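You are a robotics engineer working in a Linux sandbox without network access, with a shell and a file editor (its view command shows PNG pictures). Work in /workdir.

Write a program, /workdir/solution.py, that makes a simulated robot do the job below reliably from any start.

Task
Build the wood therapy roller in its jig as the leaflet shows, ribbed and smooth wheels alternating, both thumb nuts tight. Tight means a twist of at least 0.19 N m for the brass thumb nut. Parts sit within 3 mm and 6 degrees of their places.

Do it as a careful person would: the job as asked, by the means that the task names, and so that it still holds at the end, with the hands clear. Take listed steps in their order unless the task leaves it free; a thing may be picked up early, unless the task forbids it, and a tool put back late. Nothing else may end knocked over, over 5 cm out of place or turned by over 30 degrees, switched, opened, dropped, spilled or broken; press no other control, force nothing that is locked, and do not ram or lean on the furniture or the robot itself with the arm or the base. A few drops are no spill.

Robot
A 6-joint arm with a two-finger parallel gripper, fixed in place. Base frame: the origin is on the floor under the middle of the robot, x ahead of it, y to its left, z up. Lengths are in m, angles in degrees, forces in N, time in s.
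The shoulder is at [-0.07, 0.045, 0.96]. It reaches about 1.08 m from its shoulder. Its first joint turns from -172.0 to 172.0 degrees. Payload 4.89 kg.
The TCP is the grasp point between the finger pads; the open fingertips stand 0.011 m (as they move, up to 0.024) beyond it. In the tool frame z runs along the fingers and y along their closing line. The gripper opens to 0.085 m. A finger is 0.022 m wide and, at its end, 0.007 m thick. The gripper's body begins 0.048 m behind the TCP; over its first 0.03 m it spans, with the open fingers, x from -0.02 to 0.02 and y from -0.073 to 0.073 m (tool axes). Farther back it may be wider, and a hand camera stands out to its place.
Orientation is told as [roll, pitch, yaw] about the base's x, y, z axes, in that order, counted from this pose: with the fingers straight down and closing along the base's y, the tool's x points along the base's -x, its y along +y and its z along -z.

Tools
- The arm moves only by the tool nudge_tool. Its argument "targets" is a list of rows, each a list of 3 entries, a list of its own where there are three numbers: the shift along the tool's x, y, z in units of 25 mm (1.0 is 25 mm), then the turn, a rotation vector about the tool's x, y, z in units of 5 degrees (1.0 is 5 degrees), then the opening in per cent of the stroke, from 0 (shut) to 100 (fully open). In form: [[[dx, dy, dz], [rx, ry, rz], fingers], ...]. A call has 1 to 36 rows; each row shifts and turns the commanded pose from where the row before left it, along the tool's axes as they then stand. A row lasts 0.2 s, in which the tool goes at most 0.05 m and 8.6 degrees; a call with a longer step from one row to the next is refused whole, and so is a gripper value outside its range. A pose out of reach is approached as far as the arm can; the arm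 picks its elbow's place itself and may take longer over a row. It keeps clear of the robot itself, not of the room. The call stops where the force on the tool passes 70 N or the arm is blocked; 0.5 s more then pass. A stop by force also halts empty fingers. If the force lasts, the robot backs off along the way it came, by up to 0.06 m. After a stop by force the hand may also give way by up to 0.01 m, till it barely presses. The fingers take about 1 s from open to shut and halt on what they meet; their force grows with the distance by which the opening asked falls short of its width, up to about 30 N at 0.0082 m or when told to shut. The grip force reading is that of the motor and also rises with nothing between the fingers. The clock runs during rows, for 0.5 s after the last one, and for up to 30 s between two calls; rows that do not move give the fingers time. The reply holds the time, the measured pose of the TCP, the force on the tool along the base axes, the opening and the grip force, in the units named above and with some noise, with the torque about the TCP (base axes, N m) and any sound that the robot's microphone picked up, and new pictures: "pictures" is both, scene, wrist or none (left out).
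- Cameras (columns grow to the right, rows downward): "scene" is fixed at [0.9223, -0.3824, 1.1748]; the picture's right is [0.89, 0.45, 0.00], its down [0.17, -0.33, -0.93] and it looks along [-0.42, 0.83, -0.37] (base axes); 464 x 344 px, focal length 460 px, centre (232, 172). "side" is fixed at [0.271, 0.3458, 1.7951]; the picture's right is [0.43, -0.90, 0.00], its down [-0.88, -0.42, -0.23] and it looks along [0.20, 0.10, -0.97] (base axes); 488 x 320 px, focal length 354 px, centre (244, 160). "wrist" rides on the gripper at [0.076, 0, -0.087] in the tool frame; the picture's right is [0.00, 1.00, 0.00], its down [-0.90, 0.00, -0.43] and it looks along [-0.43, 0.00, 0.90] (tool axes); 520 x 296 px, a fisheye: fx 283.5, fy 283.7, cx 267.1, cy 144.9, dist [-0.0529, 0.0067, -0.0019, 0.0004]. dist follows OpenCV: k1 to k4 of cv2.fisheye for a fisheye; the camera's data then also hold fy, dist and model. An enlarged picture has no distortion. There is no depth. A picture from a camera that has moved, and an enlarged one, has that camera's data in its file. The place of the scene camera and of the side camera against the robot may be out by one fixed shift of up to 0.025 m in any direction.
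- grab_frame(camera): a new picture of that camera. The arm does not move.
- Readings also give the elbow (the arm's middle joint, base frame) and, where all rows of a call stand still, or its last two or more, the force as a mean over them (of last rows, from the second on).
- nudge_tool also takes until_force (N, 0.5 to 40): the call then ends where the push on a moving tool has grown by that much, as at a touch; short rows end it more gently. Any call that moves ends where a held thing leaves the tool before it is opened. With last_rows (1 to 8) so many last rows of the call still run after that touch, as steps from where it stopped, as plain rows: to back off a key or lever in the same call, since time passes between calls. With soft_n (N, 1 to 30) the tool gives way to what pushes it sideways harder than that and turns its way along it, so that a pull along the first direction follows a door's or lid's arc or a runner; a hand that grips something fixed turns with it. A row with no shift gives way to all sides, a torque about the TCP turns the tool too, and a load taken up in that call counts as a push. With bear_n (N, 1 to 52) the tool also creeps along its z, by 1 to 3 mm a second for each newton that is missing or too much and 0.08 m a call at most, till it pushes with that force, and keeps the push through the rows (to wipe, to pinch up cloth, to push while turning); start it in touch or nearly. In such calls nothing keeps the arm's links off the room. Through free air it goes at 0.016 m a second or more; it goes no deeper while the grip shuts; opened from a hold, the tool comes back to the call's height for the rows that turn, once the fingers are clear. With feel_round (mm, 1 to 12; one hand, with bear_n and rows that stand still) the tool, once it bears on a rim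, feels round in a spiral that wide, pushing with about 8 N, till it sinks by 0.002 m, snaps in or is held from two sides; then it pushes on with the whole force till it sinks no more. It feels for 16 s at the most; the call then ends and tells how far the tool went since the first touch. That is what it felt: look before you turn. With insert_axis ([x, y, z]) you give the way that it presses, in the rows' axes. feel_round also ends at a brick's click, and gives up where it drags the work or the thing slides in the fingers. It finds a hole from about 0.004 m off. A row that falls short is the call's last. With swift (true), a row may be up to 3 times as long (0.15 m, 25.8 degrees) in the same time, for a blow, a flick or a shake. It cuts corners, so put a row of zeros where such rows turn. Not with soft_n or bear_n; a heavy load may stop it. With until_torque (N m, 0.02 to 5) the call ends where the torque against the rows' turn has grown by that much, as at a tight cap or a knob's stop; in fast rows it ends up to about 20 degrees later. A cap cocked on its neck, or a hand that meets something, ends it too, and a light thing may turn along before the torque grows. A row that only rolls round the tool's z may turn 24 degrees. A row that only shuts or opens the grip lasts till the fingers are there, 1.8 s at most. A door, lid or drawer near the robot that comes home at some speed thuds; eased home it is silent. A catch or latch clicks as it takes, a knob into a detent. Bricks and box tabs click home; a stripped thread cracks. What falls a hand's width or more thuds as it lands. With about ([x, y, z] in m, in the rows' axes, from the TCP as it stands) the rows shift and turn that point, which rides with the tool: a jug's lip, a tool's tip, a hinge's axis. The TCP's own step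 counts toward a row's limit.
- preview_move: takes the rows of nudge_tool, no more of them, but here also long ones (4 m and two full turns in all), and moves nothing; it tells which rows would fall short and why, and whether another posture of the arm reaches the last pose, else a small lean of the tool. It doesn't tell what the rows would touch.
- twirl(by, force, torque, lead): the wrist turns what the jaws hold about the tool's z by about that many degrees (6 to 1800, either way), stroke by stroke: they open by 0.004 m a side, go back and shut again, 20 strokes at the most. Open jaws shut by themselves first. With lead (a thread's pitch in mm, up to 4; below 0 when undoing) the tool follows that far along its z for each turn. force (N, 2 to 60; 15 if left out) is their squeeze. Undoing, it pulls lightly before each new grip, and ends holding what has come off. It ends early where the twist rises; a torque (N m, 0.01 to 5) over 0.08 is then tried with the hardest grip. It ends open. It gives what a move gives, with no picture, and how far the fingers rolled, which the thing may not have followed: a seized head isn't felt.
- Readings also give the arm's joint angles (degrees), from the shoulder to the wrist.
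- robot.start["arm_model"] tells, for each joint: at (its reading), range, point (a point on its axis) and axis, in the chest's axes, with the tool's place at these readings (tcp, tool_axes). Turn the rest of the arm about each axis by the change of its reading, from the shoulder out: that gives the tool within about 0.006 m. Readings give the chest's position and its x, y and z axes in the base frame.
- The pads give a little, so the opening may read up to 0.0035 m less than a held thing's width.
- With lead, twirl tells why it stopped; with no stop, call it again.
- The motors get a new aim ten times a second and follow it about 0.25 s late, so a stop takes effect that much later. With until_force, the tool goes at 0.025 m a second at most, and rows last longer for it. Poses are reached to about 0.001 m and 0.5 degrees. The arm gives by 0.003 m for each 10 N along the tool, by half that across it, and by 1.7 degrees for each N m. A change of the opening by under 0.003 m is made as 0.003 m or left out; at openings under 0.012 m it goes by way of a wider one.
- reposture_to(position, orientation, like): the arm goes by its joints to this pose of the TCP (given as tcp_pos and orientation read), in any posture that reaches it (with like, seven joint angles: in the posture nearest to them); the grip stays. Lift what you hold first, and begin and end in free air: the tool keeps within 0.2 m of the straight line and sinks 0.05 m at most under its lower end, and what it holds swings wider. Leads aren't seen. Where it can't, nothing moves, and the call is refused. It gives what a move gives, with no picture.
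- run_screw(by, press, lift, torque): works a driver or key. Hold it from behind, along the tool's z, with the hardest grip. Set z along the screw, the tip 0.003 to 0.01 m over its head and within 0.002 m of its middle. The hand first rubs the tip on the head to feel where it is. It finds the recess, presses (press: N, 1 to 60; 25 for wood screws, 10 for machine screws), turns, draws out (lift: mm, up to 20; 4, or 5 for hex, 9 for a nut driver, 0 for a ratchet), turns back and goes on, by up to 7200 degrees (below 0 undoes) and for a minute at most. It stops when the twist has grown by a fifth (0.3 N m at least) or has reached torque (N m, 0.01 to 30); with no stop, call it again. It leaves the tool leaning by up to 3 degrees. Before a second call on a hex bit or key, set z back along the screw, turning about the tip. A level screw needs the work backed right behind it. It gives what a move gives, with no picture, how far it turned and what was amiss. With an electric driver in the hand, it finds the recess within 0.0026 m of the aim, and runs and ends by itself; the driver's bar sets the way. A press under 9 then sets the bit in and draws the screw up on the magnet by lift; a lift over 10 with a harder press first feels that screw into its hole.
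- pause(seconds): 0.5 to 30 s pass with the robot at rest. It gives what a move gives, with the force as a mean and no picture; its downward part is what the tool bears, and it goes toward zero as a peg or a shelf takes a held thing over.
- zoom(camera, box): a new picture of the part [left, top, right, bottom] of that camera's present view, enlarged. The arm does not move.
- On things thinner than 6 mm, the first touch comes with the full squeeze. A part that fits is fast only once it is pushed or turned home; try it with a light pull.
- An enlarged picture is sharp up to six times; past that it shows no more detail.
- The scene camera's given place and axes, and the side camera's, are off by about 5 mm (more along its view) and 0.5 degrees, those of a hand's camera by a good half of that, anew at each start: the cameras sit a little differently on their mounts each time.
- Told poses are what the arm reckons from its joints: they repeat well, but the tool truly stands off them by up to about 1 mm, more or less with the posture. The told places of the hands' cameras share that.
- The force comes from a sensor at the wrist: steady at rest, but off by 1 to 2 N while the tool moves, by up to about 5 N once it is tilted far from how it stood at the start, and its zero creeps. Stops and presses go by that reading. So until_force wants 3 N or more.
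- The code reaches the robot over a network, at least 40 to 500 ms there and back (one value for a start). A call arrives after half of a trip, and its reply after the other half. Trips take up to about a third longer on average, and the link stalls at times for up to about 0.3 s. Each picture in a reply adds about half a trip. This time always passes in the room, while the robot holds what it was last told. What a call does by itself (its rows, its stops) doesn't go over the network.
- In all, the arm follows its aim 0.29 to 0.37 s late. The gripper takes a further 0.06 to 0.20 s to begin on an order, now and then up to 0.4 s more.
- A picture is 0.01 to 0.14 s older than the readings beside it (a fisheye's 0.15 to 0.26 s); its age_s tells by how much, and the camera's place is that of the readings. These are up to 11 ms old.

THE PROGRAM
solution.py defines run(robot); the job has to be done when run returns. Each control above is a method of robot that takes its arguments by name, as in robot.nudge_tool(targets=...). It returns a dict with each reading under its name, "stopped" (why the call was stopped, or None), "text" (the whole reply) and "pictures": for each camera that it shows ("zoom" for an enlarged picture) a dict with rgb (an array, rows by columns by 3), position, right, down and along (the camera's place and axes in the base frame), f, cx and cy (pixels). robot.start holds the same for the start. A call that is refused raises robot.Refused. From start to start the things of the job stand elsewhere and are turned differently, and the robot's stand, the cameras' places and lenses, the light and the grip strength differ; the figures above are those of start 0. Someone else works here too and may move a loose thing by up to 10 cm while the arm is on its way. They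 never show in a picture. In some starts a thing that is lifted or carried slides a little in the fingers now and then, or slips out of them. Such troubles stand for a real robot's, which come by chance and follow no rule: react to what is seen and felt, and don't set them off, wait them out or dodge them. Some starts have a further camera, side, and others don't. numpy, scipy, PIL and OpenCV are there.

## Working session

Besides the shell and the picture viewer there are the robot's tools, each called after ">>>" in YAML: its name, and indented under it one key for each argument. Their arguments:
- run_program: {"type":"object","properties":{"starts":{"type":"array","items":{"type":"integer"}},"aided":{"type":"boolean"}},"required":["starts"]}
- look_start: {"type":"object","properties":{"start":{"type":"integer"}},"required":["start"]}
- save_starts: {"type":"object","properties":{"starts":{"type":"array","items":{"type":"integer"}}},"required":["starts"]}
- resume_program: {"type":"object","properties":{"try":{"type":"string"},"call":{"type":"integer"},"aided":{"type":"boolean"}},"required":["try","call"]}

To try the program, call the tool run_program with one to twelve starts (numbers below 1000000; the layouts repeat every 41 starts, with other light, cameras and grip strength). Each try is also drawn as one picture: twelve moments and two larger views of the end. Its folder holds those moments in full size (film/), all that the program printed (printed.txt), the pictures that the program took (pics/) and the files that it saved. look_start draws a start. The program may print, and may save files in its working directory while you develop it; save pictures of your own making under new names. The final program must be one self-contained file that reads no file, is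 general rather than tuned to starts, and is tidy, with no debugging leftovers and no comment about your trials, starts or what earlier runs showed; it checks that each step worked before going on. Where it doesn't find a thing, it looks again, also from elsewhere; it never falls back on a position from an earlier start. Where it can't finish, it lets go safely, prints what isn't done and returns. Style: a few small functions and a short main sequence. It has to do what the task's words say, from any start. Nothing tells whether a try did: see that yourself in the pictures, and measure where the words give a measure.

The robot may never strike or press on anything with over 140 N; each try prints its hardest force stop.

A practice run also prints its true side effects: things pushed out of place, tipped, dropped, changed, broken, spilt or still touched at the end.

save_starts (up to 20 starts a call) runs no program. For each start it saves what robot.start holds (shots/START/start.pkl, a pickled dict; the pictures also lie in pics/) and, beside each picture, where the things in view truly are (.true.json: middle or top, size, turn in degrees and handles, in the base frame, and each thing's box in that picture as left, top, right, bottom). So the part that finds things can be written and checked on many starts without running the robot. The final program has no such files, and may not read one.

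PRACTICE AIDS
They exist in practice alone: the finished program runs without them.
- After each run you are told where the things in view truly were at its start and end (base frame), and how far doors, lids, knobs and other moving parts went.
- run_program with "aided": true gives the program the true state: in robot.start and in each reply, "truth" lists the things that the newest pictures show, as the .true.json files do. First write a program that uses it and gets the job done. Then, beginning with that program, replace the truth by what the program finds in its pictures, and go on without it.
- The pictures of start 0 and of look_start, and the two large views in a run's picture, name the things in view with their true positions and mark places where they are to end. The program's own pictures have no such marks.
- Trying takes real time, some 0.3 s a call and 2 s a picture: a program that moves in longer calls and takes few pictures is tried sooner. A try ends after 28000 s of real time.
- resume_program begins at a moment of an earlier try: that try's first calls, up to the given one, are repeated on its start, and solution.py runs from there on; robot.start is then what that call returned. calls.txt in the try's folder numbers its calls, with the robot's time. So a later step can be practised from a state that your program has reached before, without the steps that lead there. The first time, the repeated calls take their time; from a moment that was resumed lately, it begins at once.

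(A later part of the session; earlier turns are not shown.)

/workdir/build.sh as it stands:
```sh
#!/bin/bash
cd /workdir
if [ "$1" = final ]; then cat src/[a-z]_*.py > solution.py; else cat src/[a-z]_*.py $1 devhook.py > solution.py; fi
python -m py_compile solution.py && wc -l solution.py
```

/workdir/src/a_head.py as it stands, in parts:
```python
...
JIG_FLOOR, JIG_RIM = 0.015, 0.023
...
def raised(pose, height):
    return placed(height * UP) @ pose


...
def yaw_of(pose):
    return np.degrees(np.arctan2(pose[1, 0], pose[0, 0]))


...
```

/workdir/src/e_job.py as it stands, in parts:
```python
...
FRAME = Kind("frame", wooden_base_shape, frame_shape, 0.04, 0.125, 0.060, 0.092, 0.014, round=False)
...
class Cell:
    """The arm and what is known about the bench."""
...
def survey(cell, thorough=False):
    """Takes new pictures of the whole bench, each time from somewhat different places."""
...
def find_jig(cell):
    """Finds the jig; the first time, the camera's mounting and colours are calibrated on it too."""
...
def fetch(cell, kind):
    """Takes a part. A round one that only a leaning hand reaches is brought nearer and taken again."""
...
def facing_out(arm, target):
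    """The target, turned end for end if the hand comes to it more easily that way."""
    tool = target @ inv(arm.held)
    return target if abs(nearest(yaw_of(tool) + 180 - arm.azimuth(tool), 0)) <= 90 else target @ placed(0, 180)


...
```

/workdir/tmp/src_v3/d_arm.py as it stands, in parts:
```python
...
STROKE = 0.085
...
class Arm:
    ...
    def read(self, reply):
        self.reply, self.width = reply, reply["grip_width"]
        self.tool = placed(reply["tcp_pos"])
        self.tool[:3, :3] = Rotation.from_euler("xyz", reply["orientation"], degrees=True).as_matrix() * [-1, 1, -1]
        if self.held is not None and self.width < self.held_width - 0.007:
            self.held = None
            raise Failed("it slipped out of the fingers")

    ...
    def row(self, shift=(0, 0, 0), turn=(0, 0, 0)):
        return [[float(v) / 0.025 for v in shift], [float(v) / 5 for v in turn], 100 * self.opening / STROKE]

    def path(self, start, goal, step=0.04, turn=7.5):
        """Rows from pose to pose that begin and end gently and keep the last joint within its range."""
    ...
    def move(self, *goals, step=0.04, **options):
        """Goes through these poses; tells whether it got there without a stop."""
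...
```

```bash
cd /workdir && for d in runs/0{0,1}*; do [ -f $d/log.txt ] || continue; grep -q "TEST DROP" $d/log.txt && continue; grep -H "FAILED in \(seat_frame\|thread_wheel\|lay_bar\|fit_nut\).*\(slip\|slid\|moved\)" $d/log.txt | cut -c1-150; done; ls runs | wc -l; ls runs | tr '\n' ' '
```

```text
runs/009_start5/log.txt:!! FAILED in lay_bar : it slipped out of the fingers
runs/009_start5/log.txt:!! FAILED in lay_bar : it slipped out of the fingers
runs/011_start10/log.txt:!! FAILED in thread_wheel : the jig has been moved
runs/011_start10/log.txt:!! FAILED in thread_wheel : the smooth wheel has been moved
runs/011_start3/log.txt:!! FAILED in thread_wheel : the jig has been moved
runs/011_start3/log.txt:!! FAILED in thread_wheel : the jig has been moved
runs/011_start3/log.txt:!! FAILED in thread_wheel : the jig has been moved
runs/011_start3/log.txt:!! FAILED in lay_bar : the jig has been moved
runs/011_start3/log.txt:!! FAILED in lay_bar : the jig has been moved
runs/011_start3/log.txt:!! FAILED in lay_bar : the jig has been moved
runs/011_start3/log.txt:!! FAILED in lay_bar : the jig has been moved
runs/011_start3/log.txt:!! FAILED in lay_bar : the jig has been moved
runs/011_start3/log.txt:!! FAILED in lay_bar : the jig has been moved
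runs/011_start5/log.txt:!! FAILED in thread_wheel : the jig has been moved
runs/011_start5/log.txt:!! FAILED in thread_wheel : the jig has been moved
runs/011_start5/log.txt:!! FAILED in thread_wheel : the jig has been moved
runs/011_start5/log.txt:!! FAILED in thread_wheel : the jig has been moved
runs/011_start5/log.txt:!! FAILED in thread_wheel : the jig has been moved
runs/012_start0/log.txt:!! FAILED in seat_frame : it slipped out of the fingers
runs/012_start0/log.txt:!! FAILED in lay_bar : the jig has been moved
runs/012_start0/log.txt:!! FAILED in lay_bar : the jig has been moved
runs/012_start0/log.txt:!! FAILED in lay_bar : the jig has been moved
runs/012_start0/log.txt:!! FAILED in lay_bar : the jig has been moved
runs/012_start0/log.txt:!! FAILED in lay_bar : the jig has been moved
runs/012_start0/log.txt:!! FAILED in lay_bar : the jig has been moved
runs/012_start0/log.txt:!! FAILED in lay_bar : the jig has been moved
runs/012_start1/log.txt:!! FAILED in lay_bar : the jig has been moved
runs/012_start1/log.txt:!! FAILED in lay_bar : the jig has been moved
runs/012_start1/log.txt:!! FAILED in lay_bar : the jig has been moved
runs/012_start1/log.txt:!! FAILED in lay_bar : the side bar has been moved
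runs/012_start1/log.txt:!! FAILED in lay_bar : the jig has been moved
runs/012_start1/log.txt:!! FAILED in lay_bar : it slipped out of the fingers
runs/012_start1/log.txt:!! FAILED in lay_bar : the jig has been moved
runs/012_start10/log.txt:!! FAILED in lay_bar : the jig has been moved
runs/012_start10/log.txt:!! FAILED in lay_bar : the jig has been moved
runs/012_start10/log.txt:!! FAILED in lay_bar : the jig has been moved
runs/012_start10/log.txt:!! FAILED in lay_bar : the jig has been moved
runs/012_start10/log.txt:!! FAILED in lay_bar : the jig has been moved
runs/012_start10/log.txt:!! FAILED in lay_bar : the jig has been moved
runs/012_start10/log.txt:!! FAILED in lay_bar : the jig has been moved
runs/012_start2/log.txt:!! FAILED in lay_bar : the jig has been moved
runs/012_start2/log.txt:!! FAILED in lay_bar : the jig has been moved
runs/012_start2/log.txt:!! FAILED in lay_bar : the jig has been moved
runs/012_start2/log.txt:!! FAILED in lay_bar : the jig has been moved
runs/012_start2/log.txt:!! FAILED in lay_bar : the jig has been moved
runs/012_start2/log.txt:!! FAILED in lay_bar : the jig has been moved
runs/012_start2/log.txt:!! FAILED in lay_bar : the jig has been moved
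runs/012_start3/log.txt:!! FAILED in seat_frame : it slipped out of the fingers
runs/012_start3/log.txt:!! FAILED in thread_wheel : the ribbed wheel has been moved
runs/012_start3/log.txt:!! FAILED in thread_wheel : the smooth wheel has been moved
runs/012_start3/log.txt:!! FAILED in thread_wheel : the smooth wheel has been moved
runs/012_start3/log.txt:!! FAILED in thread_wheel : the smooth wheel has been moved
runs/012_start3/log.txt:!! FAILED in thread_wheel : the smooth wheel has been moved
runs/012_start3/log.txt:!! FAILED in thread_wheel : the smooth wheel has been moved
runs/012_start3/log.txt:!! FAILED in thread_wheel : the smooth wheel has been moved
runs/012_start3/log.txt:!! FAILED in thread_wheel : the smooth wheel has been moved
runs/012_start4/log.txt:!! FAILED in thread_wheel : the ribbed wheel has been moved
runs/012_start4/log.txt:!! FAILED in lay_bar : the jig has been moved
runs/012_start4/log.txt:!! FAILED in lay_bar : the jig has been moved
runs/012_start7/log.txt:!! FAILED in lay_bar : the jig has been moved
runs/012_start7/log.txt:!! FAILED in lay_bar : the jig has been moved
runs/012_start7/log.txt:!! FAILED in lay_bar : the jig has been moved
runs/012_start7/log.txt:!! FAILED in lay_bar : the jig has been moved
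runs/012_start7/log.txt:!! FAILED in lay_bar : the jig has been moved
runs/012_start7/log.txt:!! FAILED in lay_bar : the jig has been moved
runs/012_start7/log.txt:!! FAILED in lay_bar : the jig has been moved
runs/013_start1/log.txt:!! FAILED in seat_frame : it slipped out of the fingers
runs/013_start8/log.txt:!! FAILED in thread_wheel : the ribbed wheel has been moved
runs/013_start8/log.txt:!! FAILED in fit_nut : it slipped out of the fingers
runs/013_start9/log.txt:!! FAILED in thread_wheel : it slipped out of the fingers
runs/015_start15/log.txt:!! FAILED in thread_wheel : the smooth wheel has been moved
runs/015_start16/log.txt:!! FAILED in seat_frame : it slipped out of the fingers
runs/015_start16/log.txt:!! FAILED in thread_wheel : the ribbed wheel has slid in the fingers
runs/016_start44/log.txt:!! FAILED in seat_frame : it slipped out of the fingers
runs/018_start56/log.txt:!! FAILED in fit_nut : the thumb nut has been moved
runs/018_start56/log.txt:!! FAILED in fit_nut : the thumb nut has been moved
runs/018_start56/log.txt:!! FAILED in fit_nut : the thumb nut has been moved
runs/018_start56/log.txt:!! FAILED in fit_nut : the thumb nut has been moved
runs/018_start56/log.txt:!! FAILED in fit_nut : the thumb nut has been moved
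63
002_start0 003_start0 004_start0 005_start0 005_start1 005_start10 005_start12 005_start16 005_start2 005_start3 005_start7 006_start0 007_start0 008_start4 009_start2 009_start5 010_start5 011_start0 011_start10 011_start3 011_start5 012_start0 012_start1 012_start10 012_start2 012_start3 012_start4 012_start5 012_start7 013_start0 013_start1 013_start10 013_start13 013_start3 013_start6 013_start8 013_start9 014_start13 015_start1 015_start11 015_start12 015_start13 015_start14 015_start15 015_start16 015_start17 015_start18 015_start19 016_start43 016_start44 016_start45 016_start46 016_start47 016_start48 016_start49 016_start50 016_start51 016_start59 017_start45 017_start50 017_start56 017_start60 018_start56 
```

```bash
cd /workdir && for r in 012_start0 012_start3 013_start1 015_start16 016_start44; do echo == $r; grep -n -m1 -B6 -A22 "seat_frame : it slipped" runs/$r/log.txt | grep -v "g100" | cut -c1-250; done
```

```text
== 012_start0
19-  fit grasp frame_shape [16, 18] [748.3 259.8 744.8 y41.9 t0.1] q0.75 step [0.1 0.2 0.1] true roller frame d=[ 1.3 -0.2] dz=0.8 yaw42 tilt0
20-    #19 t42 rows6 g87 until_force=5 -> [748.8 260.  856. ] [-0.1, 0.0, -48.1] w74.3 F[0.1, 0.5, 0.2] 
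21-    #20 t44 rows4 g87 until_force=5 -> [748.5 259.9 841.7] [-0.1, 0.0, -48.1] w74.3 F[-0.6, -0.1, 0.2] 
22-    #21 t46 rows1 g0  -> [748.1 259.8 841.6] [0.2, 0.0, -48.2] w60.1 F[-0.8, -0.6, -0.9] 
23-  fit measure_held frame_shape [22] [747.9 259.9 745.0 y41.8 t0.0] q0.79 step [-0.5  0.4 -0.1] true roller frame d=[ 0.9 -0.1] dz=1.0 yaw42 tilt0
24-    #23 t49 rows5 g0  -> [747.8 260.4 870.1] [-0.3, -0.1, -48.2] w10.8 F[-0.1, -0.4, -0.4] stopped in row 5: the held thing left the tool; the commanded pose is now the measured one
25:!! FAILED in seat_frame : it slipped out of the fingers
26-recover
27-    #24 t50 rows1 g28  -> [747.9 260.3 870.4] [-0.1, -0.2, -48.2] w23.9 F[0.2, -0.1, 0.1] 
28-    #25 t52 rows4 g28  -> [747.9 260.1 920. ] [-0.1, -0.2, -48.2] w23.9 F[-0.8, 0.1, 0.0] 
30-  fit jig_in_place jig_shape [27] [635.9 461.6 740.2 y172.2 t0.0] q1.00 step [-0.  -0.3  0.2] true roller jig d=[0.9 0.6] dz=0.2 yaw172 tilt0
31-seat_frame
33-  fit match frame_shape [29] [748.8 260.6 745.0 y42.0 t0.1] q0.69 step [-0.1  0.4  2.1] true roller frame d=[0.8 0.6] dz=1.0 yaw42 tilt0
34-  fit match frame_shape [29] [748.9 260.5 744.6 y-138.0 t0.1] q0.59 step [ 0.1 -0.3  1.7] true roller frame d=[0.9 0.5] dz=0.6 yaw42 tilt0
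35-    #30 t63 rows5 g87  -> [749.  260.2 891.5] [0.0, -0.2, -48.2] w74.1 F[0.0, 0.3, 0.5] 
36-  fit match frame_shape [31] [748.6 260.3 744.8 y42.0 t0.1] q0.72 step [-0.3 -0.1 -0.2] true roller frame d=[0.6 0.3] dz=0.8 yaw42 tilt0
37-  fit match frame_shape [31] [748.7 260.3 744.7 y-138.0 t0.1] q0.64 step [ 0.2  0.1 -0.3] true roller frame d=[0.7 0.3] dz=0.7 yaw42 tilt0
38-  fit grasp frame_shape [29, 31] [748.7 260.4 744.7 y42.0 t0.1] q0.70 step [-0.1 -0.1 -0.3] true roller frame d=[0.7 0.4] dz=0.7 yaw42 tilt0
39-    #32 t66 rows6 g87 until_force=5 -> [749.  260.4 856.7] [-0.1, -0.2, -47.7] w74.1 F[-0.4, 0.3, 0.5] 
40-    #33 t68 rows4 g87 until_force=5 -> [748.8 260.3 840.3] [0.1, 0.3, -47.7] w74.1 F[-0.2, -0.3, -0.2] 
41-    #34 t70 rows1 g0  -> [748.5 260.2 840.4] [0.0, 0.4, -48.1] w60.1 F[-0.8, -0.5, 0.1] 
42-  fit measure_held frame_shape [35] [748.9 260.1 745.0 y42.0 t0.0] q0.71 step [-0.1  0.6 -0. ] true roller frame d=[0.9 0.1] dz=1.0 yaw42 tilt0
43-    #36 t72 rows5 g0  -> [748.5 259.8 870.6] [0.1, 0.4, -48.0] w60.1 F[-0.3, -0.3, -2.4] 
44-    #37 t74 rows4 g0  -> [748.4 260.  919.9] [0.1, 0.4, -48.0] w60.1 F[-0.2, 0.1, -2.2] 
45-    #38 t79 rows21 g0  -> [635.8 461.4 883.8] [-0.1, 0.5, 82.1] w60.1 F[0.3, 0.5, -2.4] 
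46-  fit jig_in_place jig_shape [39] [635.8 461.4 740.6 y172.2 t0.0] q0.44 step [-0.  -0.1  0.6] true roller jig d=[0.8 0.4] dz=0.6 yaw172 tilt0
47-    #40 t81 rows2 g0  -> [635.8 461.3 873.6] [-0.1, 0.5, 82.1] w60.1 F[-0.3, 0.3, -2.7] 
== 012_start3
20-    #21 t37 rows6 g87 until_force=5 -> [876.8 280.  855.8] [0.0, 0.3, -37.7] w74.4 F[0.3, 0.4, 1.3] 
21-    #22 t38 rows4 g87 until_force=5 -> [877.5 279.6 841.1] [-0.5, -0.3, -37.2] w74.4 F[0.0, 1.2, 1.5] 
22-    #23 t41 rows1 g0  -> [877.4 279.6 841.3] [-0.4, -0.3, -37.2] w60.0 F[0.0, 0.7, 1.2] 
23-  fit measure_held frame_shape [24] [876.8 279.9 744.6 y52.6 t0.0] q0.71 step [0.6 0.5 0.1] true roller frame d=[-0.2 -0.1] dz=0.6 yaw53 tilt0
24-    #25 t42 rows5 g0  -> [877.7 279.9 871.5] [-0.2, -0.3, -37.2] w60.0 F[0.3, 0.9, -0.9] 
25-    #27 t44 rows4 g0  -> [877.1 279.5 920.4] [-0.2, -0.2, -37.2] w38.8 F[1.1, 0.5, -0.3] stopped in row 4: the held thing left the tool; the commanded pose is now the measured one
26:!! FAILED in seat_frame : it slipped out of the fingers
27-recover
28-    #28 t45 rows1 g61  -> [877.2 279.3 920.7] [-0.2, -0.3, -37.2] w52.4 F[0.6, 1.2, 0.9] 
29-    #30 t46 rows2 g61  -> [877.2 279.3 920.7] [-0.2, -0.3, -37.2] w52.4 F[0.7, 1.2, 0.6] 
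31-  fit jig_in_place jig_shape [32] [684.5 465.8 740.1 y70.2 t0.0] q1.00 step [-0.2  0.2  0.1] true roller jig d=[-0.5 -0.2] dz=0.1 yaw70 tilt0
32-seat_frame
34-  fit match frame_shape [34] [880.2 282.7 744.5 y52.6 t0.1] q0.75 step [4.4 0.4 2.6] true roller frame d=[-0.8 -0.3] dz=0.5 yaw53 tilt0
35-  fit match frame_shape [34] [880.2 282.8 744.5 y-127.4 t0.1] q0.68 step [-4.5 -0.4  2.5] true roller frame d=[-0.8 -0.2] dz=0.5 yaw53 tilt0
36-    #37 t55 rows5 g87  -> [880.5 283.4 891.5] [-0.2, 0.0, -37.4] w74.4 F[-0.5, 0.8, 0.6] 
37-  fit match frame_shape [38] [880.2 282.7 744.5 y52.5 t0.1] q0.75 step [-0.  -0.1 -0. ] true roller frame d=[-0.8 -0.3] dz=0.5 yaw53 tilt0
38-  fit match frame_shape [38] [880.2 282.7 744.5 y-127.5 t0.2] q0.65 step [ 0.   0.1 -0. ] true roller frame d=[-0.8 -0.3] dz=0.5 yaw53 tilt0
39-  fit grasp frame_shape [34, 38] [880.2 282.7 744.5 y52.5 t0.2] q0.76 step [-0.  -0.1 -0. ] true roller frame d=[-0.8 -0.3] dz=0.5 yaw53 tilt0
40-    #39 t58 rows6 g87 until_force=5 -> [880.3 283.  855.7] [0.4, 0.0, -37.4] w74.4 F[-0.5, 0.8, 0.2] 
41-    #40 t59 rows4 g87 until_force=5 -> [880.2 282.3 840.7] [-0.1, -0.1, -37.4] w74.4 F[-0.3, 0.5, 0.2] 
42-    #41 t62 rows1 g0  -> [880.2 282.3 841.1] [-0.1, -0.1, -37.4] w60.0 F[-1.3, 0.1, 1.7] 
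43-  fit measure_held frame_shape [42] [879.5 282.3 744.5 y52.5 t0.0] q0.79 step [0.1 0.4 0.1] true roller frame d=[-0.5  0.3] dz=0.5 yaw53 tilt0
44-    #43 t64 rows5 g0  -> [880.1 282.4 871. ] [0.0, -0.1, -37.4] w60.0 F[-0.1, 1.7, -2.6] 
45-    #45 t65 rows4 g0  -> [880.4 282.8 920.4] [0.0, 0.0, -37.4] w60.0 F[0.0, 0.6, -1.9] 
46-    #46 t68 rows10 g0  -> [684.8 465.2 883.8] [0.2, 0.2, -19.7] w60.0 F[0.2, 1.0, -1.1] 
47-  fit jig_in_place jig_shape [47] [684.2 465.7 740.1 y70.3 t0.0] q0.35 step [-0.4  0.4  0.1] true roller jig d=[-0.8 -0.3] dz=0.1 yaw70 tilt0
48-    #48 t69 rows2 g0  -> [684.9 465.2 875.1] [-0.3, 0.2, -19.2] w60.0 F[-0.3, 0.8, -1.1] 
== 013_start1
21-    #20 t40 rows4 g87 until_force=5 -> [885.  198.7 841.4] [0.2, 0.1, -52.6] w74.4 F[0.0, 0.0, 0.6] 
22-    #21 t42 rows1 g0  -> [884.8 198.6 841.6] [0.2, 0.1, -52.6] w60.0 F[-1.3, 0.4, 2.0] 
23-  fit measure_held frame_shape [22] [884.4 198.7 744.9 y37.3 t0.0] q0.73 step [-0.5  0.1 -0. ] true roller frame d=[-0.6 -0.3] dz=0.9 yaw37 tilt0
24-    #23 t44 rows5 g0  -> [885.  198.8 871.4] [0.2, 0.1, -52.6] w60.0 F[0.2, 0.1, -2.4] 
25-    #24 t46 rows4 g0  -> [885.3 198.9 919.5] [-0.1, 0.3, -52.6] w60.0 F[0.4, -0.3, -2.6] 
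26-    #25 t50 rows18 g0  -> [709.8 357.5 889. ] [-0.4, -0.3, 41.4] w9.6 F[-0.1, -0.7, 0.6] stopped in row 17: the held thing left the tool; the commanded pose is now the measured one
27:!! FAILED in seat_frame : it slipped out of the fingers
28-recover
29-    #26 t52 rows1 g27  -> [709.7 358.  888.8] [0.0, 0.2, 41.4] w22.8 F[0.1, 0.0, -0.2] 
30-    #27 t53 rows2 g27  -> [709.5 358.1 920.5] [0.0, 0.2, 41.4] w22.8 F[0.1, 0.0, -0.4] 
32-  fit jig_in_place jig_shape [29] [709.0 356.8 740.5 y131.5 t0.0] q0.68 step [0.2 0.2 0.5] true roller jig d=[ 0.  -0.2] dz=0.5 yaw-49 tilt0
33-seat_frame
35-  fit match frame_shape [31] [885.2 200.0 744.4 y37.1 t0.0] q0.07 step [-0.   2.1  3.5] true side bar d=[-38.8  53. ] dz=0.4 yaw37 tilt0
36-  fit match frame_shape [31] [887.0 199.2 742.3 y-141.9 t0.0] q0.06 step [-0.9 -0.3  1.3] true side bar d=[-37.   52.2] dz=-1.7 yaw37 tilt0
37-survey
42-   candidates []
43-survey
48-   candidates []
49-survey
== 015_start16
21-    #20 t40 rows6 g87 until_force=5 -> [857.  278.6 856.6] [-0.3, 0.2, -70.5] w74.5 F[0.2, 0.1, 0.2] 
22-    #21 t42 rows4 g87 until_force=5 -> [857.9 278.3 841.4] [0.1, 0.1, -70.0] w74.5 F[-0.4, -0.1, 0.4] 
23-    #22 t44 rows1 g0  -> [857.7 278.2 841.6] [0.2, 0.1, -70.0] w60.0 F[-0.2, 0.0, 1.6] 
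24-  fit measure_held frame_shape [23] [857.6 279.1 744.9 y19.4 t0.0] q0.75 step [-0.5 -0.4  0.2] true roller frame d=[-0.4  1.1] dz=0.9 yaw19 tilt0
25-    #24 t46 rows5 g0  -> [857.7 278.2 871.1] [0.2, 0.1, -70.0] w60.0 F[-0.1, 0.0, -2.5] 
26-    #25 t47 rows4 g0  -> [857.1 278.6 919.3] [0.0, 0.2, -70.0] w25.2 F[0.6, -0.2, -0.4] stopped in row 4: the held thing left the tool; the commanded pose is now the measured one
27:!! FAILED in seat_frame : it slipped out of the fingers
28-recover
29-    #26 t48 rows1 g45  -> [857.  278.5 919.3] [0.0, 0.1, -70.0] w38.1 F[0.3, -0.4, 0.1] 
30-    #27 t50 rows2 g45  -> [857.2 278.4 920.3] [0.1, 0.1, -70.0] w38.1 F[0.0, -0.2, 0.1] 
32-  fit jig_in_place jig_shape [29] [683.0 393.3 740.0 y40.3 t0.0] q1.00 step [-0.2  0.2 -0. ] true roller jig d=[-0.   0.3] dz=-0.0 yaw-140 tilt0
33-seat_frame
35-  fit match frame_shape [31] [859.1 279.3 746.1 y20.4 t0.1] q0.18 step [0.8 0.6 4.1] true roller frame d=[-10.9  -3.7] dz=2.1 yaw19 tilt0
36-  fit match frame_shape [31] [858.8 280.2 746.0 y-161.0 t0.1] q0.29 step [-0.9 -1.6  4. ] true roller frame d=[-11.2  -2.8] dz=2.0 yaw19 tilt0
37-survey
42-   candidates [(872, 283)]
44-  fit match frame_shape [42] [870.1 283.0 744.9 y19.0 t0.0] q0.73 step [-1.5  0.4  4.8] true roller frame d=[ 0.1 -0. ] dz=0.9 yaw19 tilt0
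45-  fit match frame_shape [42] [870.1 282.9 744.9 y-161.0 t0.0] q0.63 step [ 1.5 -0.4  4.8] true roller frame d=[ 0.1 -0.1] dz=0.9 yaw19 tilt0
46-    #45 t79 rows4 g87  -> [870.1 283.6 920.3] [0.1, 0.1, 109.1] w74.0 F[-0.2, -0.4, 0.3] 
47-    #46 t81 rows5 g87 until_force=5 -> [870.5 282.2 891.8] [0.1, 0.1, 108.6] w74.0 F[0.0, -0.5, 0.2] 
48-  fit match frame_shape [47] [870.0 283.0 744.6 y18.7 t0.1] q0.72 step [ 0.   0.1 -0.3] true roller frame d=[0. 0.] dz=0.6 yaw19 tilt0
49-  fit match frame_shape [47] [870.1 283.1 744.6 y-161.2 t0.1] q0.64 step [-0.  -0.1 -0.3] true roller frame d=[0.1 0.1] dz=0.6 yaw19 tilt0
== 016_start44
21-    #22 t43 rows6 g87 until_force=5 -> [878.4 280.3 856.2] [0.2, 0.2, -37.4] w74.4 F[0.6, -0.1, 0.3] 
22-    #23 t44 rows4 g87 until_force=5 -> [877.6 279.3 840.9] [0.2, 0.2, -37.4] w74.4 F[0.0, 0.3, 0.8] 
23-    #24 t47 rows1 g0  -> [877.5 279.2 841.4] [0.2, 0.1, -37.4] w59.9 F[-0.4, -0.2, 0.3] 
24-  fit measure_held frame_shape [25] [877.5 279.7 744.6 y52.6 t0.7] q0.76 step [ 0.1  0.2 -0.1] true roller frame d=[0.5 0.7] dz=0.6 yaw53 tilt0
25-    #26 t49 rows5 g0  -> [877.7 279.3 870.8] [0.2, 0.1, -37.4] w59.9 F[0.1, 0.0, -2.2] 
26-    #28 t51 rows4 g0  -> [877.9 279.2 920.8] [0.0, -0.1, -37.4] w3.3 F[0.2, 0.4, 0.4] stopped in row 4: the held thing left the tool; the commanded pose is now the measured one
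27:!! FAILED in seat_frame : it slipped out of the fingers
28-recover
29-    #29 t52 rows1 g19  -> [877.9 279.1 920.7] [0.0, 0.0, -37.4] w15.9 F[0.7, 0.2, 0.3] 
30-    #31 t54 rows2 g19  -> [877.9 279.1 920.7] [0.0, 0.0, -37.4] w15.9 F[0.4, 0.2, 0.2] 
32-  fit jig_in_place jig_shape [33] [685.6 466.4 740.2 y70.3 t0.0] q1.00 step [-0.1 -0.   0.2] true roller jig d=[0.6 0.4] dz=0.2 yaw70 tilt0
33-survey
38-seat_frame
39-   candidates [(886, 287)]
41-  fit match frame_shape [44] [883.8 287.8 744.8 y52.2 t0.1] q0.72 step [-1.1  2.4  5.1] true roller frame d=[0.8 0.8] dz=0.8 yaw52 tilt0
42-  fit match frame_shape [44] [883.8 287.8 744.7 y-127.8 t0.1] q0.64 step [ 1.1 -2.4  5.1] true roller frame d=[0.8 0.8] dz=0.7 yaw52 tilt0
43-    #47 t79 rows4 g87  -> [883.7 288.  920.8] [-0.2, 0.1, -37.5] w74.4 F[-0.2, 0.3, 0.9] 
44-    #48 t82 rows5 g87 until_force=5 -> [883.8 287.6 890.6] [0.1, -0.3, -38.0] w74.4 F[0.2, 0.2, 0.4] 
45-  fit match frame_shape [49] [883.6 287.4 744.6 y52.2 t0.1] q0.75 step [-0.4 -0.1 -0.3] true roller frame d=[0.6 0.4] dz=0.6 yaw52 tilt0
46-  fit match frame_shape [49] [883.7 287.4 744.5 y-127.8 t0.1] q0.65 step [ 0.4  0.2 -0.4] true roller frame d=[0.7 0.4] dz=0.5 yaw52 tilt0
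47-  fit grasp frame_shape [44, 49] [883.7 287.6 744.6 y52.2 t0.1] q0.66 step [-0.2 -0.1 -0.2] true roller frame d=[0.7 0.6] dz=0.6 yaw52 tilt0
48-    #50 t84 rows6 g87 until_force=5 -> [884.2 287.7 856.6] [0.2, 0.4, -38.0] w74.4 F[0.0, 0.3, 0.4] 
49-    #51 t86 rows4 g87 until_force=5 -> [883.6 287.6 840.7] [0.1, -0.3, -37.5] w74.4 F[0.2, 0.0, 0.2] 
```

```bash
cd /workdir && cat > x6.py <<'E'

def run(robot):
    cell=Cell(robot); arm=cell.arm; find_jig(cell)
    rng=np.random.default_rng(int(abs(cell.jig[0,3])*1e7)%100000)
    try: fetch(cell,FRAME)
    except Failed as e: print('early',e); return
    target=facing_out(arm,raised(cell.jig,JIG_FLOOR))
    goal=raised(target,0.028)@inv(arm.held)
    z=HEIGHT
    a,b=raised(arm.tool,z-arm.tool[2,3]),raised(goal,z-goal[2,3])
    try: arm.move(a)
    except Failed as e: print('early',e); return
    rows=arm.path(arm.tool,b,STEP,TURN)+[arm.row()]
    k=int(rng.uniform(0.05,0.8)*len(rows))
    for r in rows[k:]: r[2]=100
    rows=rows[:k+4]
    r=robot.nudge_tool(targets=rows[:36]); robot.pause(seconds=2)
    arm.held=None; arm.opening=STROKE; arm.read(robot.pause(seconds=0.5)); arm.move(raised(arm.tool,0.08))
    survey(cell); r=robot.grab_frame(camera='scene')
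    print('DROP',k,len(rows),[(np.round(t['centre'],3).tolist(),round(t['tilt']),round(t['yaw'])) for t in r['truth'] if 'frame' in t['name']],'jig',cell.jig[:2,3].round(3),round(yaw_of(cell.jig)))
E
sed 's/HEIGHT$/0.92/; s/STEP,TURN/0.04,7.5/' x6.py > tmp/x6a.py; sed 's/HEIGHT$/0.878/; s/STEP,TURN/0.02,4/' x6.py > tmp/x6b.py; ./build.sh tmp/x6a.py
```

```text
1090 solution.py
```

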